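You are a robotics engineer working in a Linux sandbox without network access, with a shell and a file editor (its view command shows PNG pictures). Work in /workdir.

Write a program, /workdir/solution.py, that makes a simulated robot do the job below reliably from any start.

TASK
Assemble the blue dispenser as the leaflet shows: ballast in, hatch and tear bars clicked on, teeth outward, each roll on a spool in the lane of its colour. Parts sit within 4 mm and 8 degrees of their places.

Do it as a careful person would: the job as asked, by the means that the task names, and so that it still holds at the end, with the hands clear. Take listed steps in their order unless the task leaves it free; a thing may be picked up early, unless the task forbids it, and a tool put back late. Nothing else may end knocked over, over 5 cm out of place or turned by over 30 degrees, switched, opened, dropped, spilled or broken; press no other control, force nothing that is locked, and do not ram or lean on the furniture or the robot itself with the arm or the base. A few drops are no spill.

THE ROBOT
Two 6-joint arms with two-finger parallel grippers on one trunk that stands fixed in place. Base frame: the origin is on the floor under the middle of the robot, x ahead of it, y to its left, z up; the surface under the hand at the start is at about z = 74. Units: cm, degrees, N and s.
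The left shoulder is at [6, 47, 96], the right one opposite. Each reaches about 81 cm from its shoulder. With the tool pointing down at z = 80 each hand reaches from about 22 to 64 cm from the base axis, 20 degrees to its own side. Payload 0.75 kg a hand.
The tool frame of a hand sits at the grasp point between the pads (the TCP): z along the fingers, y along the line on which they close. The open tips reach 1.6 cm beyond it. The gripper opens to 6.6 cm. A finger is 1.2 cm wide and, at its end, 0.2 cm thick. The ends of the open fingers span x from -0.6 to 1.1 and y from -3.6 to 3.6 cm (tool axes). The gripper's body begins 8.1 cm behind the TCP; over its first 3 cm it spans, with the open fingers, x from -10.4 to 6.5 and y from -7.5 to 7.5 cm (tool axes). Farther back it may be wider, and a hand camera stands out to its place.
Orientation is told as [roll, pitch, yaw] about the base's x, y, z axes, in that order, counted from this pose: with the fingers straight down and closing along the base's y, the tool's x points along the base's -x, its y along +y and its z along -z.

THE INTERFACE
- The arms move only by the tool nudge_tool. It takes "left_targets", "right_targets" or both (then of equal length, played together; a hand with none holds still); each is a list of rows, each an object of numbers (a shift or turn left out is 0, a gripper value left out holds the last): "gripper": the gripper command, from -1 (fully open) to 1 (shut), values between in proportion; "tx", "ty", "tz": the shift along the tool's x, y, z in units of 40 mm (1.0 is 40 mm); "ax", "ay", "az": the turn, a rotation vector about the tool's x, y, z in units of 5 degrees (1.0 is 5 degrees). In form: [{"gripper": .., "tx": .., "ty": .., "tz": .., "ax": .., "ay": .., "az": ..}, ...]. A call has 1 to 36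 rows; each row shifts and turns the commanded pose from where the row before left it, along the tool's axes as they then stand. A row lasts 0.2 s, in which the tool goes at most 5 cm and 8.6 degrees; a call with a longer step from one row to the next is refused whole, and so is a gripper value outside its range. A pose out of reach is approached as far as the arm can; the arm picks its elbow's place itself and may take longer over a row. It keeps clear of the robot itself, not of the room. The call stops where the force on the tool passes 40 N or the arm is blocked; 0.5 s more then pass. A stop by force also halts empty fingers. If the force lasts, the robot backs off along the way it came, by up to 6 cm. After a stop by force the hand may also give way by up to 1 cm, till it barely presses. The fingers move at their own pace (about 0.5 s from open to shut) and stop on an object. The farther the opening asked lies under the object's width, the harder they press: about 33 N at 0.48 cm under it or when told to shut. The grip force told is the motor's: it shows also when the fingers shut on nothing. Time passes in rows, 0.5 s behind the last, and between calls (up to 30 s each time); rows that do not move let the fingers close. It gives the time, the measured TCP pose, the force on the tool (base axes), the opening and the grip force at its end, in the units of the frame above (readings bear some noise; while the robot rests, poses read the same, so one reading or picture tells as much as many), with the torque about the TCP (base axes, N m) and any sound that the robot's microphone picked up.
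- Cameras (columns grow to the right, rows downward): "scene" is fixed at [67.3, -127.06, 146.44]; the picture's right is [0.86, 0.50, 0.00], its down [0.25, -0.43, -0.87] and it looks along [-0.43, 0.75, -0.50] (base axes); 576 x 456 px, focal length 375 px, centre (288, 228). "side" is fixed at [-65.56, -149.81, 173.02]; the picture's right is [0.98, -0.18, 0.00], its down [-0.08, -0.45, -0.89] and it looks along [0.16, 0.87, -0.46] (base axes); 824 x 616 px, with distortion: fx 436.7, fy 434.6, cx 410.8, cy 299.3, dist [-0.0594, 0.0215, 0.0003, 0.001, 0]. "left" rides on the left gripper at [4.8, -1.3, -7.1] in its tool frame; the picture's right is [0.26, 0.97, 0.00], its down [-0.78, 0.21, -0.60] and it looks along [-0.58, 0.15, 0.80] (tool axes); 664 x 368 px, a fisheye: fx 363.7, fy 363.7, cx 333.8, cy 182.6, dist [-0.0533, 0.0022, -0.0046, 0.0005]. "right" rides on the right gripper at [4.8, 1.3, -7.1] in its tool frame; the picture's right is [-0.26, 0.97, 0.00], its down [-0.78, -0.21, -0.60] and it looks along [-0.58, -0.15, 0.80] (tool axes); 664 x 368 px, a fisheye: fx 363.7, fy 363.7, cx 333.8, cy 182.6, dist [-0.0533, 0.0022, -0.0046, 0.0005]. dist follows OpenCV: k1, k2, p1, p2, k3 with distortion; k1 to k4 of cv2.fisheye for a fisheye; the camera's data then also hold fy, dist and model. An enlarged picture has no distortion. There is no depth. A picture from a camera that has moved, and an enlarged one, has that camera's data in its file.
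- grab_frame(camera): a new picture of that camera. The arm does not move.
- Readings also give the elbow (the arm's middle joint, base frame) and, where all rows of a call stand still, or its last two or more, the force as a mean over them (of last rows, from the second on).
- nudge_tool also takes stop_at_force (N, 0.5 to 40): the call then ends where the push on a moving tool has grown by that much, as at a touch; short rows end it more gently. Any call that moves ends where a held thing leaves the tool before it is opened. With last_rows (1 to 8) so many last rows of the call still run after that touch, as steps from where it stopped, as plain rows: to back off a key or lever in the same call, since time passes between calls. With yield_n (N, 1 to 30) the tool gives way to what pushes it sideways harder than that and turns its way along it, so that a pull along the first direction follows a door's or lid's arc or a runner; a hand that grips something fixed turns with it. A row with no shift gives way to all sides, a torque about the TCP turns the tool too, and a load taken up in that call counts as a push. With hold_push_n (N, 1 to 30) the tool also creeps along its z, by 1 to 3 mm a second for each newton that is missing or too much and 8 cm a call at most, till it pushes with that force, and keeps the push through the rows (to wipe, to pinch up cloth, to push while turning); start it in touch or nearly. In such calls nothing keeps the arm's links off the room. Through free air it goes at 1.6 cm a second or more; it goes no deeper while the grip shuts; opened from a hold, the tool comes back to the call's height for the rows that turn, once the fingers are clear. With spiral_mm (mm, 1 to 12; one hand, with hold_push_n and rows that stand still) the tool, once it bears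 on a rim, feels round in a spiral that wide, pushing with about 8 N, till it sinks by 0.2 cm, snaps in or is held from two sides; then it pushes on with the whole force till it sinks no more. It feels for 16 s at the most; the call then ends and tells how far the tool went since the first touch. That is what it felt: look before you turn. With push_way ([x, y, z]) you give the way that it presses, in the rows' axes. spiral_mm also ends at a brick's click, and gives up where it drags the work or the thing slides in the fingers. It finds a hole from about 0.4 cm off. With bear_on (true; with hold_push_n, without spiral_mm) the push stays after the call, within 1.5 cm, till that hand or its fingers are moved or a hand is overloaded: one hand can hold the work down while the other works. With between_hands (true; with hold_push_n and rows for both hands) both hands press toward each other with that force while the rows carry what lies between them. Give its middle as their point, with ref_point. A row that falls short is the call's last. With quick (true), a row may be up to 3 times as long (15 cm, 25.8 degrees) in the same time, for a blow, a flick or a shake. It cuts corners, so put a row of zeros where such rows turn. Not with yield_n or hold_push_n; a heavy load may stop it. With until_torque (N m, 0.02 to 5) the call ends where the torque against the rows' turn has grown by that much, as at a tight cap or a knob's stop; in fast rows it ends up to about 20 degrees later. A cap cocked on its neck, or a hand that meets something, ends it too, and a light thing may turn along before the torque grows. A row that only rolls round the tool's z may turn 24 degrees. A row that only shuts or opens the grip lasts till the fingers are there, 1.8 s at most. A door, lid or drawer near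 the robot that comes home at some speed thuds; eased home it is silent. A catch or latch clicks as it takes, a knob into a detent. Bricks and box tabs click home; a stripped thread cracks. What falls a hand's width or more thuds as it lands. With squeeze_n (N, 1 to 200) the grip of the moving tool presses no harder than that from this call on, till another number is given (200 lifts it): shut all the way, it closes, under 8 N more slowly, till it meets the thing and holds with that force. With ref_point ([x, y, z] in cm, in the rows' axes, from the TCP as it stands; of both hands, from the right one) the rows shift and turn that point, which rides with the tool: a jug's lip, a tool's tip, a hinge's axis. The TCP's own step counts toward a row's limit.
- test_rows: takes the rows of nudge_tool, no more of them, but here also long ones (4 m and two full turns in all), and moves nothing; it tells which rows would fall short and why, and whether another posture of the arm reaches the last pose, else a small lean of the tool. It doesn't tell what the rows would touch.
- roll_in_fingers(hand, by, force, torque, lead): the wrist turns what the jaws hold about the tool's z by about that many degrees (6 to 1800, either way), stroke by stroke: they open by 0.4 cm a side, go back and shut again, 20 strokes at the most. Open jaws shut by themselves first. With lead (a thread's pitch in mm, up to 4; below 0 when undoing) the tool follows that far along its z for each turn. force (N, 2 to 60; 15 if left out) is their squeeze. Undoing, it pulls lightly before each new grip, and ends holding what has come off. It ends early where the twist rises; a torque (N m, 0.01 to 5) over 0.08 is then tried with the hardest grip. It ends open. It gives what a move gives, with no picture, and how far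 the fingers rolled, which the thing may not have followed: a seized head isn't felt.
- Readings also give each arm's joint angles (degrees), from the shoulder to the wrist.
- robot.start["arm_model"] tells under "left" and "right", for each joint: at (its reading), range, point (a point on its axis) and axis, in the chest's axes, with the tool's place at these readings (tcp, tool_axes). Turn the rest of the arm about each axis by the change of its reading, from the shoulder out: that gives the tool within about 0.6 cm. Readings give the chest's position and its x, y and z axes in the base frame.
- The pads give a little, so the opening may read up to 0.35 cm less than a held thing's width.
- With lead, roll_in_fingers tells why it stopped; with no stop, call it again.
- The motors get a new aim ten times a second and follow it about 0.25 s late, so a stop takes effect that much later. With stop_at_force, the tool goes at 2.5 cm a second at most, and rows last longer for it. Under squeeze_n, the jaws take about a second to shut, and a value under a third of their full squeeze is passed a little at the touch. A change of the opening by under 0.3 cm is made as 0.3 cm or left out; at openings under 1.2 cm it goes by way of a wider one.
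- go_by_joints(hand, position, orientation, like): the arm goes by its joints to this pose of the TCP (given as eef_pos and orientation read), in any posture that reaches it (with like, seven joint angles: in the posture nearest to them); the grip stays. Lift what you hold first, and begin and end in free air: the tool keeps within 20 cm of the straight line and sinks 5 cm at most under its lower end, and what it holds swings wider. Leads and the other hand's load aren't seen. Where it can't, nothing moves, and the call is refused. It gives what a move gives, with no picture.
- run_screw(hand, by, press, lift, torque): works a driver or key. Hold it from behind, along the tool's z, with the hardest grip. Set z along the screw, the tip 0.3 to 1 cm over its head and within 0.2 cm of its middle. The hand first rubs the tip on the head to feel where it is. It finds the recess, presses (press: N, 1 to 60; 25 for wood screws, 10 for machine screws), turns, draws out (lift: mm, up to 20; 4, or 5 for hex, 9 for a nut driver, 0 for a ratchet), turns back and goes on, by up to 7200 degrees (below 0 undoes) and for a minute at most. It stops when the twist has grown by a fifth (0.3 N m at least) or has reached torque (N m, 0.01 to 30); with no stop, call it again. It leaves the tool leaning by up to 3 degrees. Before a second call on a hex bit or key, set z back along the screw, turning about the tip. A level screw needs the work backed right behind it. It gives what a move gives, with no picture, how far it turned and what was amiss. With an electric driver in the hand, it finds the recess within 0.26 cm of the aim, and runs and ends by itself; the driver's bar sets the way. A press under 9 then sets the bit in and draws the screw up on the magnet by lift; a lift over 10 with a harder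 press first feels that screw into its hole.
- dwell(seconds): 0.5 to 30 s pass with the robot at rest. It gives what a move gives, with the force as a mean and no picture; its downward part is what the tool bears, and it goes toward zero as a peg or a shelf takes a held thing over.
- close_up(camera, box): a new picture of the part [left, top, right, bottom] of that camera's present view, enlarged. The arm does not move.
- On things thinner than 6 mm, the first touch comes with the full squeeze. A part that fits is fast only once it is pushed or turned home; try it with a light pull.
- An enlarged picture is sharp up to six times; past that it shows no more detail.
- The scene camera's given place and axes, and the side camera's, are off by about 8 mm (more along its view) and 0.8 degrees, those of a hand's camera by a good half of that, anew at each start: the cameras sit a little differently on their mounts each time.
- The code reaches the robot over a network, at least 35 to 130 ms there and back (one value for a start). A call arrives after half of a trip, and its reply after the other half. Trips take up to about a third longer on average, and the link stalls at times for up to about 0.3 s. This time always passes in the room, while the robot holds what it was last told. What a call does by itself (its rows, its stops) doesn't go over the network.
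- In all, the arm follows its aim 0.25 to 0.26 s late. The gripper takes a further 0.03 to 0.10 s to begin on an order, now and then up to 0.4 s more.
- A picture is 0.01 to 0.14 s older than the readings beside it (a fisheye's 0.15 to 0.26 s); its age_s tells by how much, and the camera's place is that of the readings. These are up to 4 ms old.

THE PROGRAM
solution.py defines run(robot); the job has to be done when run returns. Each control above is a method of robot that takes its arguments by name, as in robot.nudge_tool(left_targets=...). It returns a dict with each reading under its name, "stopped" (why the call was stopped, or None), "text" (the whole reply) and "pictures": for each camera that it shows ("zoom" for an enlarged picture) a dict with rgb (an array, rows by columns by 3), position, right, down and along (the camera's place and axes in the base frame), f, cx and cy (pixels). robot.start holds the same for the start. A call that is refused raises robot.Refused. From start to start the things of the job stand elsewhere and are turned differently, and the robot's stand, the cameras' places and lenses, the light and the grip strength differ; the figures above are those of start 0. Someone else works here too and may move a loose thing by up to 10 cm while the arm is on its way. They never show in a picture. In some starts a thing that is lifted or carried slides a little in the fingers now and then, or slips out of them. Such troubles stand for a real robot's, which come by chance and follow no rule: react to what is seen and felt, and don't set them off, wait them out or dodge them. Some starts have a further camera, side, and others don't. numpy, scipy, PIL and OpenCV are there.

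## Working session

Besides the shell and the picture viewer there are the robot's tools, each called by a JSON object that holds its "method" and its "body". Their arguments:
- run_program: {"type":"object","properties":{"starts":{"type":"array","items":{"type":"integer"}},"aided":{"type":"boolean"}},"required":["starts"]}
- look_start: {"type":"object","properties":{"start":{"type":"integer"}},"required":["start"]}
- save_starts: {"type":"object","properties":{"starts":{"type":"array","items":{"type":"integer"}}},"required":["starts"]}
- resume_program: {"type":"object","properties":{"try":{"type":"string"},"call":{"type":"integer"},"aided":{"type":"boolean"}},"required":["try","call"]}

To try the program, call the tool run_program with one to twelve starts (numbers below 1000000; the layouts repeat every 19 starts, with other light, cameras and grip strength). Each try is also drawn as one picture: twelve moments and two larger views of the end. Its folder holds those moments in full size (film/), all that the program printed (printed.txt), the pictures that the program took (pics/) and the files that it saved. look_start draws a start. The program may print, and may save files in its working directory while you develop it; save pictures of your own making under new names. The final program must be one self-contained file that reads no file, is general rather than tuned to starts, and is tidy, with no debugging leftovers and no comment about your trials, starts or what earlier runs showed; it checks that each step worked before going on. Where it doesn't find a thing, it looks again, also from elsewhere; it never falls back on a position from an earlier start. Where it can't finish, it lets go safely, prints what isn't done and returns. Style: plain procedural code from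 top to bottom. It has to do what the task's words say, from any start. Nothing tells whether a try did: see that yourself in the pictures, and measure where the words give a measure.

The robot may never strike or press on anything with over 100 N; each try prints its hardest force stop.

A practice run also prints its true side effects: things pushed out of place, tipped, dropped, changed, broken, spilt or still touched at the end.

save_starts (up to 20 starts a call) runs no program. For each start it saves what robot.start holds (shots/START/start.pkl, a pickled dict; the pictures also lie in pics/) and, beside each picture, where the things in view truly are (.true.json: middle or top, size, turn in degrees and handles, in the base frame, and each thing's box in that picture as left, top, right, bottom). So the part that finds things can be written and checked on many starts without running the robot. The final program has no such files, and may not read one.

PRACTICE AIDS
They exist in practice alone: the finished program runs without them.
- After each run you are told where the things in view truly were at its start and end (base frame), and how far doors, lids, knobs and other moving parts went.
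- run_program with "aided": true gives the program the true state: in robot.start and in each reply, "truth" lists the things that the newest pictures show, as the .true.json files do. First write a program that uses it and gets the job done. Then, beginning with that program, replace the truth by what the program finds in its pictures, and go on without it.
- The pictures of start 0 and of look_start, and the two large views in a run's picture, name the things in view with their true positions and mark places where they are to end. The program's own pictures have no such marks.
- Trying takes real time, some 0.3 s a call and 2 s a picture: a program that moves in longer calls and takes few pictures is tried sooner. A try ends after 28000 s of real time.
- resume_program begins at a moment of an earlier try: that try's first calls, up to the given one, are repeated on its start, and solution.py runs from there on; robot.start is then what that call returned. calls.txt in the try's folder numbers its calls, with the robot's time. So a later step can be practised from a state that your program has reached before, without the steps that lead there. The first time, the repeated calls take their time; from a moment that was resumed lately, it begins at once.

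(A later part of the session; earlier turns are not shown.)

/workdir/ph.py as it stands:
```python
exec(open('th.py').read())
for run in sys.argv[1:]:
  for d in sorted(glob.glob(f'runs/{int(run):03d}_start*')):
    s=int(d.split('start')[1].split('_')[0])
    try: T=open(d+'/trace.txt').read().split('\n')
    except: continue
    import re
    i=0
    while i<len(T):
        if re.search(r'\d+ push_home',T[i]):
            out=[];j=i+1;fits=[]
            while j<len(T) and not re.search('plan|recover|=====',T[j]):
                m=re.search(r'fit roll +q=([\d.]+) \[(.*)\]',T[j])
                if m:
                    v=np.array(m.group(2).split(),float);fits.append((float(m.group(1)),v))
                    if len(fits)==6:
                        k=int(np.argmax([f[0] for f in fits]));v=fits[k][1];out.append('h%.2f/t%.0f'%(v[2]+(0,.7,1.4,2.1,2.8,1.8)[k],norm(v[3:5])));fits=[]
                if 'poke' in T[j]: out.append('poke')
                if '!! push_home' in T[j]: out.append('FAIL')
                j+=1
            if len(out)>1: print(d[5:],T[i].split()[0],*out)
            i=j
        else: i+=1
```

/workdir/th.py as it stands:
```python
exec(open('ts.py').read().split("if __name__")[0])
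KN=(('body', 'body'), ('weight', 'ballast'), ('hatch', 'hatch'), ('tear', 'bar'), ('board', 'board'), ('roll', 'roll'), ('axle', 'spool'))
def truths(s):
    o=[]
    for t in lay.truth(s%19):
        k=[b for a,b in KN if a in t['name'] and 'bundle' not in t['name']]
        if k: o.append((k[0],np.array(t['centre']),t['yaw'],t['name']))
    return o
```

```bash
cd /workdir; cat tr.sh; cat dev.py; grep -n -i "stop" runs/033_start39/printed.txt | head -20; grep -n -i "stop" runs/033_start68/printed.txt | head
```

```text
#!/bin/bash
# tr.sh RUN START FROM TO
f=$(ls -d runs/$(printf %03d $1)_start$2)/trace.txt
grep -v ">>  stops so far" $f | sed 's/ | stops so far.*//; s/ (1 calls)//; s/ (0 calls)//; s/  */ /g' | awk -v a=${3:-0} -v b=${4:-99999} '$1>=a && $1<=b' | cut -c1-170

# ================= development harness
import pickle, time, traceback
np.set_printoptions(precision=2, suppress=True, linewidth=200)
LOG = []; SPENT = {}; T0 = time.time(); TAG = ['']
class Spy:
    def __init__(s, robot): s.r = robot; s.start = robot.start; s.Refused = robot.Refused; s.n = 0; s.reply = robot.start
    def __getattr__(s, name):
        def call(**kw):
            t0 = time.time(); r = getattr(s.r, name)(**kw); s.n += 1; SPENT[name] = SPENT.get(name, 0) + np.array([1, time.time() - t0])
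            if name not in ('grab_frame', 'close_up'):
                s.reply = r
                LOG.append(dict(kind=name, n=s.n, kw=kw, r={k: v for k, v in r.items() if k != 'pictures'}, arm={h: dict(command=np.copy(ARM[h]['command']), side=np.copy(ARM[h]['side']), q=backward(h, read_pose(r, h))) for h in HANDS}))
                extra = [l for l in r['text'].split('\n') if not l.startswith(('clock', 'left_', 'right_', 'chest', 'left joints', 'right joints', 'stops so far'))]
                if extra or r['stopped']: say('   >>', r['stopped'] or '', ' | '.join(extra)[:300])
            if r.get('truth'): STATE['truth'] = r['truth']
            return r
        return call
LINES = []
def say(*a): LINES.append('%4d ' % STATE['robot'].n + ' '.join(str(x) for x in a))
_prepared = prepared
def prepared(hand, picture):
    p = _prepared(hand, picture)
    q = {k: v for k, v in p.items() if k not in ('smooth', 'maps', 'rgb')}
    q['png'] = cv2.imencode('.jpg', p['rgb'], [cv2.IMWRITE_JPEG_QUALITY, 97, cv2.IMWRITE_JPEG_SAMPLING_FACTOR, cv2.IMWRITE_JPEG_SAMPLING_FACTOR_444])[1]
    LOG.append(dict(kind='pic', n=STATE['robot'].n, pic=q, tool=tool(hand), tag=TAG[-1], truth=STATE.get('truth'), opening=ARM[hand]['opening'], other=tool(OTHER[hand]),
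                    things=[(t['kind'], where(t), t.get('hand')) for t in STATE['things']]))
    return p
def savelog():
    pickle.dump(LOG, open('log.pkl', 'wb')); open('trace.txt', 'w').write('\n'.join(LINES) + '\n')
def checkpoint():
    pickle.dump((ARM, {k: v for k, v in STATE.items() if k not in ('robot', 'reply')}, STATE['robot'].n), open('cp_%04d.pkl' % STATE['robot'].n, 'wb'))
    say('CHECKPOINT')
_refine = refine
def refine(kind, T0, picture, spread, frame=None):
    q, T = _refine(kind, T0, picture, spread, frame)
    if picture.get('model') != 'fisheye' and TAG[-1].split(' ')[0] not in ('recover',):
        e = next(e for e in LOG[::-1] if e['kind'] == 'pic'); e.setdefault('fits', []).append((kind, T)); e.setdefault('priors', []).append((kind, T0, q))
        F = pose(T0[:3, 3]) if frame is None else frame
        if not TAG[-1].startswith('inspect'): say('     fit %-7s q=%.2f' % (kind, q), to_six(inv(F) @ T @ inv(T0) @ F))
    return q, T
def brief(x):
    if isinstance(x, dict) and 'kind' in x: return x['kind']
    if isinstance(x, dict) and 'G' in x: return 'w%.1f/t%.0f%s' % (x['width'], np.degrees(np.arccos(min(1, abs(x['G'][2, 2])))), '!' * x['rough'])
    if isinstance(x, np.ndarray) and x.shape == (4, 4): return str(x[:3, 3].round(1))
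    if isinstance(x, tuple): return '(' + ' '.join(brief(y) for y in x) + ')'
    if isinstance(x, (float, np.floating)): return '%.2f' % x
    if isinstance(x, (str, int, bool, np.bool_, np.integer)) or x is None: return str(x)
    return '.'
def traced(name, before=True, after=None):
    f = globals()[name]
    def g(*a, **k):
        if before: say(name, *map(brief, a)); TAG.append(name + ' ' + ' '.join(brief(x) for x in a[:1] if isinstance(x, dict)))
        n = STATE['robot'].n
        try: r = f(*a, **k)
        except Trouble as t: say('  !!', name, t); raise
        finally:
            if before: TAG.pop()
        if after: say('    ', name, after(r, *a), '(%d calls)' % (STATE['robot'].n - n))
        return r
    globals()[name] = g
for name in ('take', 'put_down', 'pass_over', 'line_up', 'peek', 'poke', 'push_home', 'let_go', 'confirm', 'slip_on', 'stand_spool', 'enter_lane', 'find_body', 'learn_arms', 'take_survey', 'recover', 'in_the_way', 'set_aside', 'move_away', 'press_home', 'over_spool'): traced(name)
traced('settle', False, lambda r, *a: '%.2f' % r)
traced('seize', False, lambda r, t, h, *a: '%.2f' % ARM[h]['opening'])
PLACE = [np.eye(4)]
def _seat(r, hand, thing, base, seat): PLACE[:] = r[1], r[1] @ inv(seat), seat; return rel(thing)
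def _peek(r, thing, base, seat, h): PLACE[:] = r, r @ inv(seat), seat; return rel(thing)
traced('peek', False, _peek)
def rel(thing):
    B = (PLACE[0] if thing['kind'] == 'roll' else known('body')[0]['T'])[:3, :3]; return '%s ang %.1f' % (B.T @ (where(thing) - PLACE[0])[:3, 3], miss(thing, PLACE[0])[2])
traced('see_seat', False, _seat)
traced('press', False, lambda r, h, f, n: '%g/%d %s F %s' % (f, n, rel(ARM[h]['holds']) if ARM[h]['holds'] else '', STATE['robot'].reply[h + '_contact_force']))
def spy_look(h):
    t = ARM[h]['holds']
    if not globals().get('CLICK_PICS') or t['kind'] != 'bar': return ''
    b = known('body')[0]; P = close_view(h, np.vstack([outline(t), where(t)[:3, 3] + box(-4, 4, -4, 4, -1, 1)]))
    q1, T = _refine('bar', where(t), among_others(P, t), 2 * IN_HAND, tool(h) @ pose(TIP)); q2, B = _refine('body', PLACE[1], among_others(P, b), ON_TOP)
    LOG[-1].update(fits=[('bar', T), ('body', B)], priors=[('bar', T, q1), ('body', B, q2)]); six = to_six(inv(B @ PLACE[2]) @ T)
    return 'SEEN %s slid %s q %.2f %.2f' % (six, to_six(inv(where(t)) @ T)[1:4], q1, q2)
_bear = bear_down
def bear_down(h, f):
    if f == 20: say('   before', spy_look(h))
    _bear(h, f); F = STATE['robot'].reply[h + '_contact_force']; say('    bear_down', f, rel(ARM[h]['holds']) if ARM[h]['holds'] else '', 'F', F, spy_look(h) if f == 20 or f > 20 and not STATE['snapped'] else '')
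traced('wiggle', False, lambda r, h, f: rel(ARM[h]['holds']))
traced('dip', False, lambda r, t, p, h, *_: '%.2f: %s' % (h, rel(t)))
traced('take_stock', False, lambda r, *a: ' '.join('%s[%.0f,%.0f]' % (t['kind'], *where(t)[:2, 3]) for t in STATE['things']))
traced('inspect', True, lambda r, *a: '%s %s -> %s' % (a[0], a[1], [(t['kind'], to_six(t['T']).round(1), t.get('fallen')) for t in STATE['things'][-1:] if t['kind'] == a[0]]))
traced('plan', False, lambda r, *a: brief(r))
_grip = grip
def grip(hand, opening, **k):
    kind = TAG[-1].split(' ')[-1]
    if opening or kind not in ('roll', 'reel') or not globals().get('SQUASH_PICS'): return _grip(hand, opening, **k)
    t = min(known(kind), key=lambda t: norm(where(t)[:3, 3] - tool(hand)[:3, 3])); TAG.append('squash ' + TAG[-1])
    close_view(hand, outline(t)); r = _grip(hand, opening, **k); close_view(hand, outline(t)); TAG.pop()
    return r
_attempt = attempt
def attempt(step, arguments):
    checkpoint(); say('=====', step.__name__, 'real %.0f clock %s' % (time.time() - T0, STATE['robot'].reply['clock'])); return _attempt(step, arguments)
_recover = recover
def recover():
    checkpoint()
    if globals().get('STOP_AT_RECOVER', 99) <= STATE.setdefault('recovers', 0): raise RuntimeError('too many recoveries')
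    STATE['recovers'] += 1
    return _recover()
def restore(robot):
    import base64, zlib
    arm, state, n = pickle.loads(zlib.decompress(base64.b64decode(CP)))
    ARM.update(arm); STATE.update(snapped=False, tabletop=np.zeros(GRID, bool)); STATE.update(state); STATE['robot'] = Spy(robot); STATE['robot'].n = n; take_readings(robot.start)
_run = run
def run(robot):
    try:
        if 'CP' in globals():
            restore(robot)
            if 'experiment' in globals(): return experiment()
            if len(STATE['things']) == 1: take_stock(take_survey(whole_table()))
            for _ in range(globals().get('COUNT', 8)):
                if steps_left(): attempt(*steps_left()[0][1:])
        else: _run(Spy(robot))
    except Exception:
        tb = traceback.format_exc(); say(tb); print(*[l for l in tb.split('\n') if 'File' in l][-2:], tb.split('\n')[-2])
    finally:
        say('END real %.0f cpu %.0f' % (time.time() - T0, time.process_time()), SPENT); savelog(); print('seated', sum('seat' in t for t in STATE['things']), 'calls', STATE['robot'].n, 'real %.0f' % (time.time() - T0))
```

```bash
cd /workdir && python3 ck.py 033 | tail -70; python3 ph.py 033 | tail -45
```

```text
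033_start45 146 hatch [-0.03 0.01 1.04] w[0.08 0.06 0.24] d[0.08 0.06 0.24] p[0.08 0.06 0.24] SNAP b[0.1 0.07 0.11]
033_start45 172 bar [-0.05 0.01 1.04] w[-0.07 0.04 0.1] d[-0.07 0.04 0.1] p[-0.07 0.04 0.1] SNAP b[-0.04 0.03 -0.05]
033_start62 202 bar [0.01 -0.04 1.01] w[0.06 -0.06 0.18] d[0.06 -0.06 0.18] p[0.06 -0.05 0.15] SNAP b[0.01 -0.03 -0.01]
033_start64 137 hatch [0.03 0.05 0.82] w[0.14 0.11 0.29] d[0.14 0.11 0.29] p[0.14 0.11 0.3] SNAP b[0.13 0.11 0.19]
033_start68 243 bar [0.05 0.02 1.2] w[0.51 -0.33 1.15] d[0.51 -0.33 1.15] w[0.03 -0.03 1.] d[0.03 -0.03 1.] w[-0.07 0.01 0.98] d[-0.07 0.01 0.98]
033_start68 275 bar [-0.02 0.05 1.21] w[0.02 -0.01 1.17] d[0.02 -0.01 1.17] w[-0.12 -0.32 0.9] d[-0.12 -0.32 0.9] w[0.13 0.06 0.91] d[0.13 0.06 0.91] p[-21.95 -2.42 -6.66] p[-21.95 -2.42 -6.66]
033_start68 353 bar [-0.01 0.03 0.92] w[0.06 -0.03 0.18] d[0.06 -0.03 0.18] p[0.07 -0.04 0.17] SNAP b[0.05 -0.09 -0.03]
033_start72 147 bar [0.02 -0.03 1.16] w[-0.06 -0.09 0.21] d[-0.06 -0.09 0.21] p[-0.06 -0.09 0.21] b[-0.11 -0.1 0.13] SNAP b[-0.08 -0.13 -0.1]
033_start73 107 hatch [-0.08 -0. 1.02] w[-0.07 0.02 0.25] d[-0.07 0.02 0.25] p[-0.06 0.03 0.25] SNAP b[-0.06 0.03 0.14]
033_start93 232 bar [-0.02 0.07 1.06] d[0.01 -0.04 0.17] p[0.01 -0.04 0.17] b[-0.04 -0.08 0.03] SNAP b[-0.04 -0.09 0.06]
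bar 32 [ 0.01  0.    1.   -0.01  0.01  0.19] [0.03 0.04 0.1  0.04 0.04 0.04] [0.06 0.07 1.23 0.08 0.07 0.27]
hatch 9 [-0.01  0.01  0.93 -0.01  0.02  0.25] [0.04 0.04 0.11 0.07 0.06 0.04] [0.07 0.06 1.09 0.13 0.14 0.3 ]
```

```bash
cd /workdir && ./tr.sh 33 68 205 300 | grep -v "settle" | head -150
```

```text
 213 take_stock body[42,-6] roll[37,28] roll[66,-42] roll[54,24] spool[38,11] spool[48,10] spool[61,-9] board[48,10] hatch[47,-6] ballast[47,-6] bar[51,-6] bar[50,-26] ba
 213 plan (2.37 (1.27 right w3.4/t26 0) place 0)
 213 take bar (1.27 right w3.4/t26 0)
 216 fit bar q=0.39 [ 0.05 -0.03 0.03 -0.04 -0.01 -0.93]
 216 fit bar q=0.90 [-0.28 0.35 0.02 -0.05 -0.51 -1.48]
 216 plan (2.17 (1.07 right w3.4/t26 0) place 0)
 216 take bar (1.07 right w3.4/t26 0)
 219 fit bar q=0.78 [-0.07 0.04 0.07 0.39 0.19 0.04]
 219 fit bar q=0.42 [-0.05 0. 0.06 0.03 0. 0.06]
 223 seize 3.34 (4 calls)
 225 fit bar q=0.95 [-0.08 0.01 0.09 0.34 0.89 0.46]
 225 plan (-7.39 (0 right w3.4/t27 None) place 0)
 225 line_up bar body [ 0. -9.5 7. ] 1.00
 227 fit bar q=0.91 [ 0.02 0.01 -0.02 0.52 0.08 0.42]
 227 fit body q=0.83 [ 0.02 -0.02 0.01 0.07 -0.08 -0.02]
 227 see_seat [ 0.07 -0.12 3. ] ang 0.7
 235 fit bar q=0.97 [ 0. 0.02 -0.02 0.54 0.21 0.34]
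 235 fit body q=0.83 [ 0.05 0.01 -0.02 0.04 -0.09 -0.05]
 235 see_seat [0. 0.13 1.2 ] ang 0.2
 241 fit bar q=0.97 [ 0.01 0.02 -0.02 0.64 0.36 0.23]
 241 fit body q=0.82 [-0. -0.02 -0.02 0.1 -0.09 0.07]
 241 see_seat [0.05 0.02 1.2 ] ang 0.2
 243 wiggle [ 0.51 -0.33 1.15] ang 1.3
 243 dip -0.05: [ 0.51 -0.33 1.15] ang 1.3 (2 calls)
 254 >> stopped in row 10 (right hand): the force on the tool passed its limit at 42 N (the readings are from after the stop); the commanded pose is now the measured one 
 254 wiggle [ 0.03 -0.03 1. ] ang 0.8
 254 dip -0.05: [ 0.03 -0.03 1. ] ang 0.8 (2 calls)
 260 wiggle [-0.07 0.01 0.98] ang 1.1
 260 dip -0.05: [-0.07 0.01 0.98] ang 1.1 (2 calls)
 265 fit bar q=0.74 [-0.04 0.02 -0.19 1.19 -0.39 0.24]
 265 plan (-7.39 (0 right w3.4/t27 None) place 0)
 265 line_up bar body [ 0. -9.5 7. ] 1.00
 267 fit bar q=0.97 [ 0.01 0.01 -0.04 1.54 1.83 0.33]
 267 fit body q=0.80 [-0.33 -0.25 0.02 -0.07 -0.06 -1.27]
 267 see_seat [ 0.41 -0.41 3.34] ang 1.5
 273 fit bar q=0.96 [ 0.01 0.02 -0.01 1.1 0.21 0.09]
 273 fit body q=0.78 [ 0.04 0.01 -0.03 0.09 -0.08 0.22]
 273 see_seat [-0.02 0.05 1.21] ang 0.5
 275 >> stopped in row 10 (right hand): the force on the tool passed its limit at 40 N (the readings are from after the stop); the commanded pose is now the measured one 
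 275 wiggle [ 0.02 -0.01 1.17] ang 0.3
 275 dip -0.05: [ 0.02 -0.01 1.17] ang 0.3 (2 calls)
 289 >> stopped in row 9 (right hand): the force on the tool passed its limit at 40 N (the readings are from after the stop); the commanded pose is now the measured one s
 289 wiggle [-0.12 -0.32 0.9 ] ang 0.9
 289 dip -0.05: [-0.12 -0.32 0.9 ] ang 0.9 (2 calls)
 298 wiggle [0.13 0.06 0.91] ang 0.7
 298 dip -0.05: [0.13 0.06 0.91] ang 0.7 (2 calls)
```

```bash
cd /workdir && ./tr.sh 33 39 | grep -n -e ">>" -e "!!" -e "=====" | head -40
```

```text
6: 66 ===== fit_ballast real 469 clock 154.1
36: 98 ===== fit_hatch real 575 clock 233.8
55: 123 >> heard: snap
65: 127 ===== fit_bar real 672 clock 289.6
89: 151 >> heard: snap
99: 155 ===== fit_bar real 777 clock 339.4
119: 178 >> heard: snap
129: 182 ===== fit_bar real 871 clock 386.8
166: 228 >> heard: snap
176: 232 ===== fit_roll real 1098 clock 495.1
257: 337 >> stopped in row 7 (left hand): the force on the tool passed its limit at 56 N (the readings are from after the stop); the commanded pose is now the measured one st
269: 342 ===== fit_roll real 1660 clock 747.5
357: 457 !! confirm the reel does not sit right
412: 559 ===== fit_roll real 2628 clock 1213.9
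```

```bash
cd /workdir && ./tr.sh 33 68 110 213 | grep -v "settle" | head -90; ./tr.sh 33 68 298 400 | grep -v -e settle -e " fit " | head -70
```

```text
 112 fit hatch q=0.87 [-0.04 0.04 0.09 0.55 -0.07 0.24]
 112 fit body q=0.67 [ 0.01 -0.07 0.02 0.2 -0.2 0.05]
 112 see_seat [ 0.08 -0.05 0.89] ang 0.9
 118 fit hatch q=0.82 [ 0.01 0.04 -0.02 0.94 0.13 0.16]
 118 fit body q=0.63 [ 0.01 -0. 0.02 0.2 -0.2 0. ]
 118 fit body q=0.63 [ 0.01 -0. 0.02 0.2 -0.2 0. ]
 118 see_seat [-0.04 -0.04 1.09] ang 0.4
 119 dip -0.05: [-0.13 -0.01 0.3 ] ang 0.5
 120 press 4/6 [-0.12 -0.01 0.3 ] ang 0.5 F [-1.5, -1.4, 8.9]
 120 before 
 121 >> heard: snap
 121 bear_down 20 [-0.06 -0.01 0.12] ang 2.0 F [4.0, 2.9, 22.1] 
 122 bear_down 6 [-0.08 0.03 0.13] ang 1.0 F [-16.5, -13.3, 11.8] 
 122 let_go hatch 1.00
 124 confirm right hatch body [ 0. -5.4 3.3] 0.40
 125 fit body q=0.75 [ 0.03 0.02 0.04 0.19 -0.2 0.08]
 125 see_seat [-0.12 0.06 0.11] ang 1.0
 125 fit hatch q=0.83 [-0.06 -0.1 0.2 -1.05 0.88 -0.21]
 125 fit hatch q=0.83 [-0. 0.01 0.1 -1.77 1.57 -0.25]
 125 CHECKPOINT
 125 ===== fit_bar real 636 clock 267.1
 125 plan (2.18 (0.41 right w3.4/t0 0) place 0)
 125 take bar (0.41 right w3.4/t0 0)
 127 fit bar q=0.81 [ 0.07 -0.03 0.01 0.14 0.03 -2.5 ]
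 127 fit bar q=0.27 [-0.3 -0.35 0.14 0.01 -0. -2.61]
 131 seize 3.34 (4 calls)
 133 fit bar q=0.96 [ 0.02 0.02 -0.02 0.14 0.5 -0.12]
 133 plan (-6.00 (0 right w3.4/t0 None) place 0)
 133 line_up bar body [-5.6 -9.5 7. ] 1.00
 135 fit bar q=0.98 [ 0.01 0.02 -0.01 0.46 -0.1 -0.1 ]
 135 fit body q=0.79 [-0.08 -0.04 0.11 0.32 -0.02 0.05]
 135 see_seat [ 0.25 -0.09 2.09] ang 0.9
 141 fit bar q=0.98 [ 0. 0.02 -0.01 0.5 -0.28 -0.1 ]
 141 fit body q=0.79 [-0.01 0.03 0.09 0.37 0.06 0.01]
 141 see_seat [ 0.04 -0.02 1.01] ang 0.2
 142 dip -0.05: [-0.01 -0.04 0.22] ang 0.1
 143 press 4/6 [ 0.01 -0.08 0.2 ] ang 0.2 F [5.2, 2.3, 10.7]
 143 before 
 144 >> heard: snap
 144 bear_down 20 [-0.03 -0.14 0.06] ang 2.0 F [10.2, 5.8, 22.4] 
 145 bear_down 6 [-0.02 -0.12 0.07] ang 1.0 F [-16.3, -13.3, 10.0] 
 145 let_go bar 1.00
 147 confirm right bar body [-5.6 -9.5 7. ] 0.40
 148 fit body q=0.85 [ 0.06 -0.03 0.11 0.33 -0.1 0.04]
 148 see_seat [-0.01 -0.07 0.02] ang 0.9
 148 fit bar q=0.95 [ 0.05 -0.01 0.1 0.42 -0.3 -0.22]
 148 fit bar q=0.94 [-0.02 0.01 0.08 -0.18 0.23 -0.17]
 148 CHECKPOINT
 148 ===== fit_bar real 726 clock 311.2
 148 plan (7.56 (6.46 right w3.4/t26 0) place 0)
 148 take bar (6.46 right w3.4/t26 0)
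 150 fit bar q=0.87 [ 0.07 -0.12 0.01 -0.46 0.11 0.74]
 150 fit bar q=0.52 [ 0.35 0.2 0.12 -0.09 -0.11 0.56]
 156 seize 3.34 (6 calls)
 158 fit bar q=0.85 [ 0.01 0.02 -0.02 0.09 0.07 0.2 ]
 158 plan (-7.39 (0 right w3.4/t26 None) place 0)
 158 line_up bar body [ 0. -9.5 7. ] 1.00
 160 fit bar q=0.95 [ 0.01 0.02 -0.01 0.1 0.02 0.07]
 160 fit body q=0.82 [-0.01 0. -0. 0.11 -0.15 -0.01]
 160 see_seat [ 0.06 -0.12 2.03] ang 0.6
 166 fit bar q=0.87 [ 0.01 0.02 0. 0.1 -2.36 0.05]
 166 fit body q=0.84 [ 0.01 -0.01 0.01 0.07 -0.29 0.01]
 166 see_seat [0.03 0.04 1.05] ang 2.3
 173 fit bar q=0.95 [-0.02 0.02 -0.01 0.31 1.92 0.21]
 173 fit body q=0.81 [-0.01 0.01 0.01 0.1 -0.1 -0.05]
 173 see_seat [0.06 0.04 1.06] ang 1.6
 174 dip -0.05: [ 0. -0.03 0.2 ] ang 1.3
 175 press 4/6 [ 0.01 -0.03 0.2 ] ang 1.2 F [1.0, 2.5, 8.8]
 175 before 
 176 >> heard: snap
 176 bear_down 20 [ 0.03 -0.05 0.01] ang 2.1 F [11.8, 11.3, 20.8] 
 177 bear_down 6 [ 0.02 -0.02 0. ] ang 1.1 F [-8.6, -9.1, 8.5] 
 177 let_go bar 1.00
 179 confirm right bar body [ 0. -9.5 7. ] 0.40
 180 fit body q=0.83 [-0.04 0.01 0.02 0.05 -0.08 -0.08]
 180 see_seat [ 0.03 -0.06 -0. ] ang 1.2
 180 fit bar q=0.86 [-0.33 0.06 0.27 -0.27 -0.01 0.09]
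 180 fit bar q=0.86 [-0.39 0.04 0.27 -1.07 0.2 -0.47]
 180 !! confirm the bar does not sit right
 180 CHECKPOINT
 180 recover
 180 take_survey .
 213 take_stock body[42,-6] roll[37,28] roll[66,-42] roll[54,24] spool[38,11] spool[48,10] spool[61,-9] board[48,10] hatch[47,-6] ballast[47,-6] bar[51,-6] bar[50,-26] ba
 213 plan (2.37 (1.27 right w3.4/t26 0) place 0)
 213 take bar (1.27 right w3.4/t26 0)
 298 wiggle [0.13 0.06 0.91] ang 0.7
 298 dip -0.05: [0.13 0.06 0.91] ang 0.7 (2 calls)
 304 plan (14.23 (0 right w3.4/t30 None) put down [ 52. -29. 74.])
 304 put_down bar [ 52. -29. 74.]
 308 press 3/10 [-21.95 -2.42 -6.66] ang 56.0 F [-12.3, -5.8, 8.5]
 309 press 1/6 [-21.95 -2.42 -6.66] ang 56.0 F [-9.6, -5.4, 7.1]
 309 let_go bar 1.60
 311 plan (4.06 (1.68 right w3.4/t36 0) place 1)
 311 take bar (1.68 right w3.4/t36 0)
 319 seize 3.33 (6 calls)
 321 plan (-6.76 (0 right w3.4/t36 None) place 1)
 321 line_up bar body [ 5.6 -9.5 7. ] 1.00
 323 see_seat [ 0.71 -0.45 2.97] ang 1.4
 328 see_seat [0.05 0.03 1.23] ang 0.4
 329 dip -0.05: [ 0.04 -0.05 0.21] ang 0.4
 330 press 4/6 [ 0.04 -0.05 0.21] ang 0.3 F [-2.4, -1.0, 8.1]
 330 before 
 331 >> heard: snap
 331 bear_down 20 [ 0.04 -0.11 0.03] ang 2.7 F [3.6, 8.5, 20.9] 
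 332 bear_down 6 [ 0.03 -0.07 0.02] ang 1.3 F [-12.2, -18.4, 10.4] 
 332 let_go bar 1.00
 334 confirm right bar body [ 5.6 -9.5 7. ] 0.40
 335 see_seat [ 0.02 -0.02 -0.09] ang 1.6
 335 CHECKPOINT
 335 ===== fit_bar real 1462 clock 651.9
 335 plan (22.22 (11.03 right w2.0/t26 0) place 0)
 335 take bar (11.03 right w2.0/t26 0)
 337 plan (1.80 (0.88 right w3.4/t14 0) place 0)
 337 take bar (0.88 right w3.4/t14 0)
 343 seize 3.34 (4 calls)
 344 >> heard: pop
 345 plan (-7.12 (0 right w3.4/t14 None) place 0)
 345 line_up bar body [ 0. -9.5 7. ] 1.00
 347 see_seat [ 0.2 -0.11 3.32] ang 1.0
 351 see_seat [-0.01 0.03 0.92] ang 0.3
 353 wiggle [ 0.06 -0.03 0.18] ang 0.6
 353 dip -0.05: [ 0.06 -0.03 0.18] ang 0.6 (2 calls)
 354 press 4/6 [ 0.07 -0.04 0.17] ang 0.5 F [1.3, 0.8, 8.3]
 354 before 
 355 >> heard: snap
 355 bear_down 20 [ 0.05 -0.09 -0.03] ang 2.5 F [6.6, 5.8, 22.3] 
 356 bear_down 6 [ 0.04 -0.07 -0.01] ang 1.6 F [-5.9, -6.3, 12.0] 
 356 let_go bar 1.00
 358 confirm right bar body [ 0. -9.5 7. ] 0.40
 359 see_seat [ 0.02 -0.07 0.01] ang 1.6
 359 CHECKPOINT
 359 ===== fit_roll real 1576 clock 710.7
 359 slip_on roll
 359 plan (2.11 (0.97 right w1.5/t26 35) place 9)
 359 take roll (0.97 right w1.5/t26 35)
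 369 seize 1.50 (8 calls)
 371 plan (-7.39 (0 right w1.5/t26 None) place 8)
 371 peek roll spool [0. 0. 0.] 3.50
 375 peek [ 0.07 -0.16 5.21] ang 0.4 (4 calls)
 375 over_spool roll [38. 10.8 76.6]
 383 dip 2.35: [-0. -0.04 2.37] ang 0.2
 384 dip 1.70: [-0.01 -0.03 1.56] ang 0.1
 385 let_go roll 1.20
 388 push_home roll spool .
 388 plan (14.72 (0.41 left w1.9/t0 0) pass ([33. -2.6 93. ] [0. 0. 0.] w3.0/t90))
 388 take reel (0.41 left w1.9/t0 0)
 395 seize 1.82 (4 calls)
 397 plan (15.02 (0 left w1.9/t1 None) pass ([32.4 -5.4 94.8] [0. 0. 0.] w3.0/t90))
 397 pass_over reel [32.4 -5.4 94.8] [0. 0. 0.] w3.0/t90
```

```bash
cd /workdir && cat src/e_look.py src/f_survey.py
```

```text
# ---------------------------------------------------------------- close looks at known things

ON_TOP = np.array([0.5, 0.5, 0.12, 0.4, 0.4, 5])     # how far a thing may be from where it is expected
UNSETTLED = np.array([0.3, 0.3, 0.3, 4, 4, 4])
TUMBLED = np.array([0.5, 0.5, 0.9, 9, 9, 6])
IN_HAND = np.array([0.3, 0.06, 0.3, 2, 6, 2])        # this one in the axes of the fingertips
SURE = 0.45                                          # the least share of matching edges in a fit that can be trusted


def screened(picture, things):
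    """The picture, knowing that these things hide what lies behind them."""
    screens = [(inv(where(thing)) @ picture["camera"], MODELS[thing["kind"]]["planes"]) for thing in things]
    return dict(picture, screens=picture["screens"] + screens)


def among_others(picture, thing):
    """The picture, knowing what may stand before a thing."""
    line = np.linspace(picture["camera"][:3, 3], where(thing)[:3, 3], 8)
    return screened(picture, [other for other in STATE["things"] if other is not thing and other["kind"] != "board"
                              and norm(line - where(other)[:3, 3], axis=1).min() < 16])


def refine(kind, T, picture, spread, frame=None):
    """Fits a thing that may have gone from T by about spread, along and about the axes of a frame.
    Returns the match and its pose."""
    model, to_camera = MODELS[kind], inv(picture["camera"])
    T, frame = to_camera @ T, to_camera @ (pose(T[:3, 3]) if frame is None else frame)
    reaches = (12, 9, 7, 5, 4, 3, 4) if picture["f"] / norm(T[:3, 3]) > 20 else (4, 3, 3, 2)
    starts = [*explore(model, picture, T, spread, frame)[:5:2], np.zeros(6)]
    fits = [fit(model, picture, T, spread, reaches, frame, six) for six in starts]
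    quality, found = max(fits, key=lambda pair: pair[0] - 0.012 * norm(to_six(inv(frame) @ pair[1] @ inv(T) @ frame) / spread) ** 2)
    return quality, picture["camera"] @ found


def evidence(kind, fitted, picture):
    """How many of a picture's edges a fit explains."""
    quality, T = fitted
    return (quality - 0.35) * len(visible(MODELS[kind], picture, inv(picture["camera"]) @ T)["points"])


def move(thing, T):
    """Notes a standing thing's new place; the parts that sit in the body go with it."""
    thing["T"] = T if thing.get("fallen") else slid(thing["T"], T)
    for part in STATE["things"] if thing["kind"] == "body" else ():
        if "seat" in part:
            part["T"] = thing["T"] @ part["seat"]


def see_standing(thing, picture):
    """The pose of a standing thing as this picture shows it."""
    kind, picture, spread = thing["kind"], among_others(picture, thing), UNSETTLED if thing.get("fallen") else ON_TOP
    guesses = [thing["T"]] + [turned(thing["T"], 180)] * (kind == "bar" and not thing.get("fallen"))
    fits = [refine(kind, T, picture, spread) for T in guesses]
    if best_fit(fits)[0] < SURE + 0.2:
        fits += [refine(kind, T, picture, spread * (2.5, 2.5, 1, 1, 1, 2.5)) for T in guesses]
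    if best_fit(fits)[0] < SURE + 0.1:
        fits += [refine(kind, pose(shift) @ thing["T"], picture, spread * (1, 1, 2, 1, 1, 1)) for shift in circle(1.0, 0, 6)]
    quality, T = best_fit(fits)
    if quality < SURE:
        if kind != "body":
            forget(thing)
        raise Trouble("the %s is not where it was" % kind)
    move(thing, T)
    return T


def squared(thing):
    """How a held thing lies in the tool frame when the pads bear flat on it."""
    T, hold = thing["in_hand"], thing["hold"]
    line = T[:3, hold["axis"]]
    T = pose(TIP, Rotation.align_vectors([(0, np.sign(line[1]), 0)], [line])[0].as_matrix()) @ pose(-TIP) @ T
    return pose((0, -apply(T, hold["point"])[1], 0)) @ T


def held_shape(thing):
    return "pinched " * (thing["kind"] in ("roll", "reel") and thing["hold"]["axis"] == 1) + thing["kind"]


def see_held(thing, picture=None):
    """Measures how a thing lies in the fingers, between which it may have slid or swung."""
    hand, kind = thing["hand"], held_shape(thing)
    picture, tips = among_others(picture or close_view(hand, outline(thing)), thing), tool(hand) @ pose(TIP)
    fits = [refine(kind, where(thing), picture, UNSETTLED, tips)] if thing["hold"]["rough"] else []
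    thing["in_hand"] = squared(thing)
    fits.append(refine(kind, where(thing), picture, IN_HAND, tips))
    for swing in (0, 20, -20, 45, -45, 70, -70):
        if best_fit(fits)[0] < SURE + (0.2 if abs(swing) < 30 else 0):
            T = tips @ pose(axes=turn("y", swing)) @ inv(tips) @ where(thing)
            fits.append(refine(kind, T, picture, 2 * IN_HAND, tips))
    quality, T = best_fit(fits)
    if quality < SURE - 0.1:
        raise Trouble("the %s cannot be made out in the fingers" % kind)
    for axis in "xy" if kind == "bar" and thing.get("tumbled") and not thing["hold"]["rough"] else "":
        flipped = refine(kind, T @ pose((0, 0, 1.11), turn(axis, 180)), picture, 2 * IN_HAND, tips)
        if evidence(kind, flipped, picture) > 1.15 * evidence(kind, (quality, T), picture):
            raise Trouble("the bar is upside down in the fingers")
    thing["in_hand"] = inv(tool(hand)) @ T


# ---------------------------------------------------------------- finding things on the table

FINE, LEVELS, FIELD = 0.2, np.arange(0, 4.6, 0.5), np.array([330, 500])
WANTED = {"roll": 3, "spool": 3, "board": 1, "hatch": 1, "ballast": 1, "bar": 3}
RESTS = {"roll": [pose((0, 0, 1.5))], "spool": [pose((0, 0, 2.2)), pose((0, 0, 2.7))], "board": [pose()],
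         "hatch": [pose()], "ballast": [pose()], "bar": [pose()]}


def take_survey(places):
    """Pictures of these places, each from the hand on its side or else from the one that is free."""
    pictures = []
    for hand in HANDS[::-1]:
        for x, y in places:
            if ((y > 0) == (hand == "left") or held()) and not ARM[hand]["holds"] and go_and_see(hand, (x, y, TABLE), 40):
                pictures.append(wide_view(hand))
    return pictures


def whole_table():
    rows = [[(x, known("body")[0]["T"][1, 3] + y) for x in (34, 51, 68)] for y in (32, 15, -4, -22, -40)]
    return [place for i, row in enumerate(rows) for place in row[::(-1) ** i]]


def bare_table(pictures):
    """For each cell, the share of the pictures that show the table's own warm colour there."""
    near = norm(PLAN - known("body")[0]["T"][:2, 3], axis=2) < 32
    votes, views = np.zeros(GRID), np.zeros(GRID)
    for hand in {picture["hand"] for picture in pictures}:
        plans = [on_plan(picture, np.log(picture["rgb"] + np.float32(8)), TABLE) for picture in pictures if picture["hand"] == hand]
        sample = np.vstack([colours[shown & near] for colours, shown in plans])
        usual = ARM[hand].setdefault("table", np.median(sample[sample[:, 0] - sample[:, 2] > 0.05], axis=0))
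        for colours, shown in plans:
            red, green, blue = np.moveaxis(colours, 2, 0)
            least = np.where((usual[0] > np.log(235)) & (red > np.log(260)), 0.03, 0.6 * (usual[0] - usual[2]))
            votes += shown * ((red - blue > least) & (np.abs(2 * green - red - blue) < 0.35) & (red > usual[0] - 0.55))
            views += shown
    return votes / np.maximum(views, 1)


def map_clutter(bare):
    """Takes what is neither bare table nor a known thing for a heap that rises from its rim."""
    table = widened(~widened(bare < 0.3, 2), 2)
    within = np.maximum.accumulate(table, axis=0) & np.maximum.accumulate(table[:, ::-1], axis=1)[:, ::-1]
    things = np.any([footprint(outline(thing)) for thing in standing()], axis=0)
    odd = ndimage.binary_opening(bare < np.select([widened(things, 1.5), widened(things, 7)], [0, 0.3], 0.65))
    behind = np.maximum.accumulate(~widened(~(odd & within), 2.5), axis=0)
    unknown = odd & (within | behind) & (PLAN[..., 0] > 33) | (PLAN[..., 0] > 88)
    heap = ndimage.distance_transform_edt(~widened(~widened(unknown, 2.5), 2.5)) * CELL
    STATE["clutter"] = TABLE + np.where(PLAN[..., 0] < 18.5, 9.5, np.minimum(2.5 * (heap > 0) + 1.5 * heap, 27))
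    patches = ndimage.label(ndimage.binary_opening(bare > 0.8, iterations=2) | widened(things, 2))[0]
    top = ndimage.binary_fill_holes(patches == patches[tuple(cells(known("body")[0]["T"][:3, 3]))])
    STATE["tabletop"] |= ~widened(~top, 2.5) | footprint(np.vstack([outline(thing) for thing in standing()]))


def edge_volume(pictures, corner):
    """Edges that the pictures agree on, at each height over the table; an edge's angle is twice its normal's."""
    coarse = corner + FINE * (np.moveaxis(np.indices(FIELD // 5), 0, -1) * 5 + 2)
    edges, views = np.zeros((len(LEVELS), *FIELD), np.complex64), np.zeros((len(LEVELS), *FIELD), np.float32)
    for picture, (i, level) in itertools.product(pictures, enumerate(LEVELS)):
        points = apply(inv(picture["camera"]), np.c_[coarse.reshape(-1, 2), np.full(coarse[..., 0].size, TABLE + level)])
        shown = ndimage.binary_erosion(in_sight(picture, points).reshape(FIELD // 5)).repeat(5, 0).repeat(5, 1)
        at = cv2.resize(project(picture, points).astype(np.float32).reshape(coarse.shape), None, fx=5, fy=5)
        image = cv2.remap(picture["smooth"], at, None, cv2.INTER_LINEAR)
        slope = np.sum(np.square(cv2.Sobel(image, cv2.CV_32F, 0, 1) + 1j * cv2.Sobel(image, cv2.CV_32F, 1, 0)), axis=2)
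        edges[i] += shown * slope / (np.abs(slope) + 12)
        views[i] += shown
    return ndimage.gaussian_filter(edges / np.maximum(views, 2), (0, 0.8, 0.8))


def likely_places(kind, edges, corner, count, bonus):
    """The poses at which a kind of thing best fits the edges, each with its score."""
    model = MODELS[kind].get("from_afar", MODELS[kind])
    step = 360 if kind in ROUND else min(40 / norm(model["points"], axis=1).max(), 15)
    padded = np.pad(edges, ((0, 0), (80, 80), (80, 80)))
    in_hole = np.zeros(FIELD + 160)
    for spool in known("spool", "reel") if kind == "board" else ():
        cv2.circle(in_hole, np.round((spool["T"][:2, 3] - corner) / FINE + 80).astype(int)[::-1].tolist(), 2, 0.1, -1)
    poses, best, which = [], np.zeros(FIELD), np.zeros(FIELD, int)
    for rest in RESTS[kind]:
        seen = thinned(model, ~hidden(model["planes"], model["points"], apply(inv(rest), (0, 0, 60))))
        seen = thinned(seen, np.random.default_rng(0).permutation(len(seen["points"]))[:120])
        for yaw in np.arange(0, 360 if kind == "bar" else 180, step):
            T = flat(0, 0, yaw, 0) @ rest
            points, ways = apply(T, seen["points"]), seen["ways"] @ T[:3, :3].T
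            spots = np.round(points[:, [2, 0, 1]] / (0.5, FINE, FINE) + (0, 80, 80)).astype(int).clip(0, (len(LEVELS) - 1, 160, 160))
            normals = (-np.square(ways[:, 0] - 1j * ways[:, 1]) / len(ways)).astype(np.complex64)
            score = sum(padded[i, u:u + FIELD[0], v:v + FIELD[1]] * normal for (i, u, v), normal in zip(spots, normals)).real + bonus
            for u, v in np.round(np.outer(HOLES, T[:2, 1]) / FINE + 80).astype(int):
                score += in_hole[u:u + FIELD[0], v:v + FIELD[1]]
            best, which = np.maximum(best, score), np.where(score > best, len(poses), which)
            poses.append(T)
    peaks = np.argwhere((best == ndimage.maximum_filter(best, 15)) & (best > 0.1))
    peaks = peaks[np.argsort(-best[tuple(peaks.T)])[:count]]
    return [(best[tuple(peak)], flat(*(corner + FINE * peak), 0) @ poses[which[tuple(peak)]]) for peak in peaks]


def best_views(thing, pictures):
    """The pictures that show most of a thing, the nearest first."""
    shares = [in_sight(picture, apply(inv(picture["camera"]), outline(thing))).mean() for picture in pictures]
    ranks = [norm(picture["camera"][:3, 3] - thing["T"][:3, 3]) - 100 * share for picture, share in zip(pictures, shares)]
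    return [pictures[i] for i in np.argsort(ranks)[:3] if shares[i] >= 0.5]


def colour_at(points, pictures):
    """Red and blue against green at points of the room."""
    samples = []
    for picture in pictures:
        local = apply(inv(picture["camera"]), points)
        pixels = project(picture, local)[in_sight(picture, local)].round().astype(int)
        samples.append(np.log(picture["rgb"][pixels[:, 1], pixels[:, 0]] + 8.0))
    red, green, blue = np.median(np.vstack(samples), axis=0)
    return np.array([red - green, blue - green])


def read_lane_colours(pictures):
    body = known("body")[0]
    pictures = [screened(picture, [body]) for picture in pictures]
    STATE["lane colours"] = [colour_at(apply(body["T"], [(x + along, -2.82, 3.85) for along in np.linspace(-1, 1, 9)]), pictures)
                             for x in LANES]


def missing(kind):
    return max(0, WANTED[kind] - len(known(kind, "reel") if kind in ROUND else known(kind)))


def add(thing, pictures):
    if thing["kind"] == "roll":
        thing["colour"] = colour_at(apply(thing["T"], circle(4.75, 1.5)), best_views(thing, pictures) or pictures)
    STATE["things"].append(thing)


def recognise(pictures, bare):
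    """Adds the things that the job needs and that are not known yet, as far as the pictures show them."""
    corner = np.array([18, known("body")[0]["T"][1, 3] - 54])
    edges = edge_volume(pictures, corner)
    field = tuple(np.moveaxis(cells(corner + FINE * np.moveaxis(np.indices(FIELD), 0, -1)), -1, 0))
    for kind in filter(missing, WANTED):
        others = [thing for thing in standing() if thing["kind"] != "board" and not (kind == "spool" and thing["kind"] == "roll")]
        taken = widened(np.any([footprint(outline(thing)) for thing in others], axis=0), 0.5)
        blank = taken if kind in ROUND else taken | widened(~widened(bare > 0.3, 3.5), 4)
        islands = (ndimage.gaussian_filter(bare, 4) - ndimage.gaussian_filter(bare, 1)) * ~blank * (kind == "bar") / 3
        views = [screened(picture, others) for picture in pictures]
        found = []
        for score, T in likely_places(kind, edges * ~blank[field], corner, missing(kind) + 3, islands[field]):
            thing = dict(kind=kind, T=T)
            fits = [refine(kind, T, picture, ON_TOP) for picture in best_views(thing, views)]
            if fits:
                move(thing, best_fit(fits)[1])
                own = footprint(outline(thing))
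                ring = widened(own, 2) & ~widened(own, 1) & ~taken
                apart = 0.5 if kind in ("roll", "board") else (np.sum(bare[ring] > 0.3) + 1) / (ring.sum() + 2) - np.mean(bare[own] > 0.3)
                found.append((score + np.mean([quality for quality, _ in fits]) + apart / 2, len(found), thing))
        for score, _, thing in sorted(found, reverse=True):
            alone = all(norm((thing["T"] - other["T"])[:2, 3]) > 2.5 for other in known(kind))
            if alone and missing(kind) and score > (1.0 if kind == "board" else 1.15):
                add(thing, views)


def ways_to_lie(kind, place, level):
    """Poses in which a thing that has fallen may lie on a level or on something low: for each lean, every turn."""
    angles = (0, 14, 28, 90) if kind in ROUND else (0, 62, 180, 270) if kind == "bar" else (0, 90, 135, 180, 225, 270)
    for axes in [turn("x", angle) for angle in angles] + [turn("y", 90), turn("y", -90)] * (kind == "bar"):
        corners = np.vstack(hulls(dict(kind=kind))) @ axes.T
        lying = pose(-np.r_[corners.mean(0)[:2], corners[:, 2].min() - 0.6 * (kind in ROUND)], axes)
        yield np.array([flat(*place, yaw, level) @ lying for yaw in range(0, 360, 6)])


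def deck():
    """The corners of the flat part of the body between its posts and its lanes."""
    body = known("body")[0]
    return apply(body["T"], hulls(body)[0][1::2])


def lying_poses(kind, place, picture):
    """The best match and pose that a picture shows near a place, for each way in which a thing may lie."""
    fits = [refine(kind, where(roll), picture, TUMBLED) for roll in known("roll") if kind == "spool" and norm(where(roll)[:2, 3] - place) < 5]
    camera, eye = picture["camera"], picture["camera"][:3, 3]
    scale = picture["f"] / norm(eye - (*place, TABLE))
    shrink = int(1 + scale * np.ptp(MODELS[kind]["points"][:, 0]) / 55)
    on_deck = footprint(deck())
    for level in [TABLE] + [deck()[0, 2]] * bool(widened(on_deck, 7)[tuple(cells(place))]):
        for way in ways_to_lie(kind, place, level):
            spread = TUMBLED if kind in ROUND else UNSETTLED if tipped(way[0]) or level > TABLE else ON_TOP
            found = search(MODELS[kind], picture, inv(camera) @ way, 7 * scale, shrink)
            for T in unlike(found, found, 1, 20)[:2 if kind in ROUND else 4]:
                T = camera @ T
                T[:3, 3] = eye + (T[:3, 3] - eye) * (way[0, 2, 3] - eye[2]) / (T[2, 3] - eye[2])
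                if on_deck[tuple(cells(T[:3, 3]))] == (level > TABLE):
                    fits.append(refine(kind, T, picture, spread))
    return [(quality, T) for quality, T in fits if quality >= SURE
            and all(gap(T, where(twin))[0] > (3.5 if kind in ROUND else 2) for twin in known(kind, "reel"))]


def inspect(kind, place):
    """Looks closely from two sides for a thing that may lie any way up near a place, and adds it if it is there."""
    pictures, found, point = [], [], np.r_[place, TABLE + 1]
    for slant in (0, 35):
        try:
            picture = look_at(point, 10, slant)
        except Trouble:
            return
        picture = screened(picture, [thing for thing in STATE["things"] if thing["kind"] != "board"])
        found += [(evidence(kind, fitted, picture), fitted[1]) for fitted in lying_poses(kind, point[:2], picture)]
        if not found:
            return
        point = best_fit(found)[1][:3, 3]
        pictures.append(picture)
    checks = [[refine(kind, T, picture, UNSETTLED / 2) for picture in pictures] for _, T in found]
    totals = np.array([sum(evidence(kind, fitted, picture) for fitted, picture in zip(fits, pictures)) for fits in checks])
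    best = np.argmax(totals * [1.3 if tipped(T) < 5 else 1 for _, T in found])
    if totals[best] > 25 and min(quality for quality, _ in checks[best]) > SURE + 0.1:
        T = found[best][1]
        T = T @ pose(axes=turn("x", 180 * (kind in ROUND and T[2, 2] < 0)))
        rests = [flat(*T[:2, 3], heading(T[:3, 0])) @ rest for rest in RESTS[kind]]
        rest = min(rests, key=lambda rest: gap(rest, T)[0])
        fallen = gap(rest, T)[0] > 0.4 or tipped(T) > 5
        add(dict(kind=kind, T=T if fallen else rest, fallen=fallen, tumbled=True), pictures)


def odd_places(bare):
    """Places on the table where something lies that is not known, beginning where a thing was last lost."""
    unexplained = STATE["tabletop"] & (bare < 0.6) & ~widened(np.any([footprint(outline(thing)) for thing in standing()], axis=0), 1.5)
    amount = ndimage.gaussian_filter(unexplained.astype(float), 2 / CELL)
    lost = STATE.get("lost at", known("body")[0]["T"][:2, 3])
    places = sorted(PLAN[(amount == ndimage.maximum_filter(amount, 17)) & (amount > 0.03)], key=lambda place: norm(place - lost))
    return [lost] + places[:6] + [deck().mean(0)[:2]]


def holes():
    return [board["T"] @ pose((0, y, 2.7)) for board in known("board") for y in HOLES]


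def in_hole(spool):
    return not (spool.get("hand") or spool.get("fallen")) and spool["T"][2, 3] > TABLE + 2.5


def still_there(thing, pictures):
    fits = [refine(thing["kind"], thing["T"], among_others(picture, thing), ON_TOP) for picture in best_views(thing, pictures)]
    if fits and best_fit(fits)[0] >= SURE and thing["kind"] == "board":
        move(thing, best_fit(fits)[1])
    return not fits or best_fit(fits)[0] >= SURE


def take_stock(pictures):
    """Brings the list of things and the map of the table up to date."""
    body = known("body")[0]
    if not still_there(body, pictures):
        move(body, find_body()["T"])
    if "lane colours" not in STATE:
        read_lane_colours(pictures)
    for thing in standing(body):
        if "seat" not in thing and not still_there(thing, pictures):
            forget(thing)
    bare, sure = bare_table(pictures), list(STATE["things"])
    recognise(pictures, bare)
    map_clutter(bare)
    for thing in standing(*sure):
        if "lost at" in STATE and thing["kind"] != "board":
            STATE["things"] = [other for other in STATE["things"] if other is not thing]
            inspect(thing["kind"], thing["T"][:2, 3])
    for place, kind in itertools.product(odd_places(bare), WANTED):
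        if missing(kind) and kind != "board":
            inspect(kind, place)
    for spool in known("spool"):
        if not spool.get("fallen"):
            spool["T"][2, 3] = TABLE + (2.7 if any(norm((hole - spool["T"])[:2, 3]) < 2 for hole in holes()) else 2.2)
    map_clutter(bare)
```

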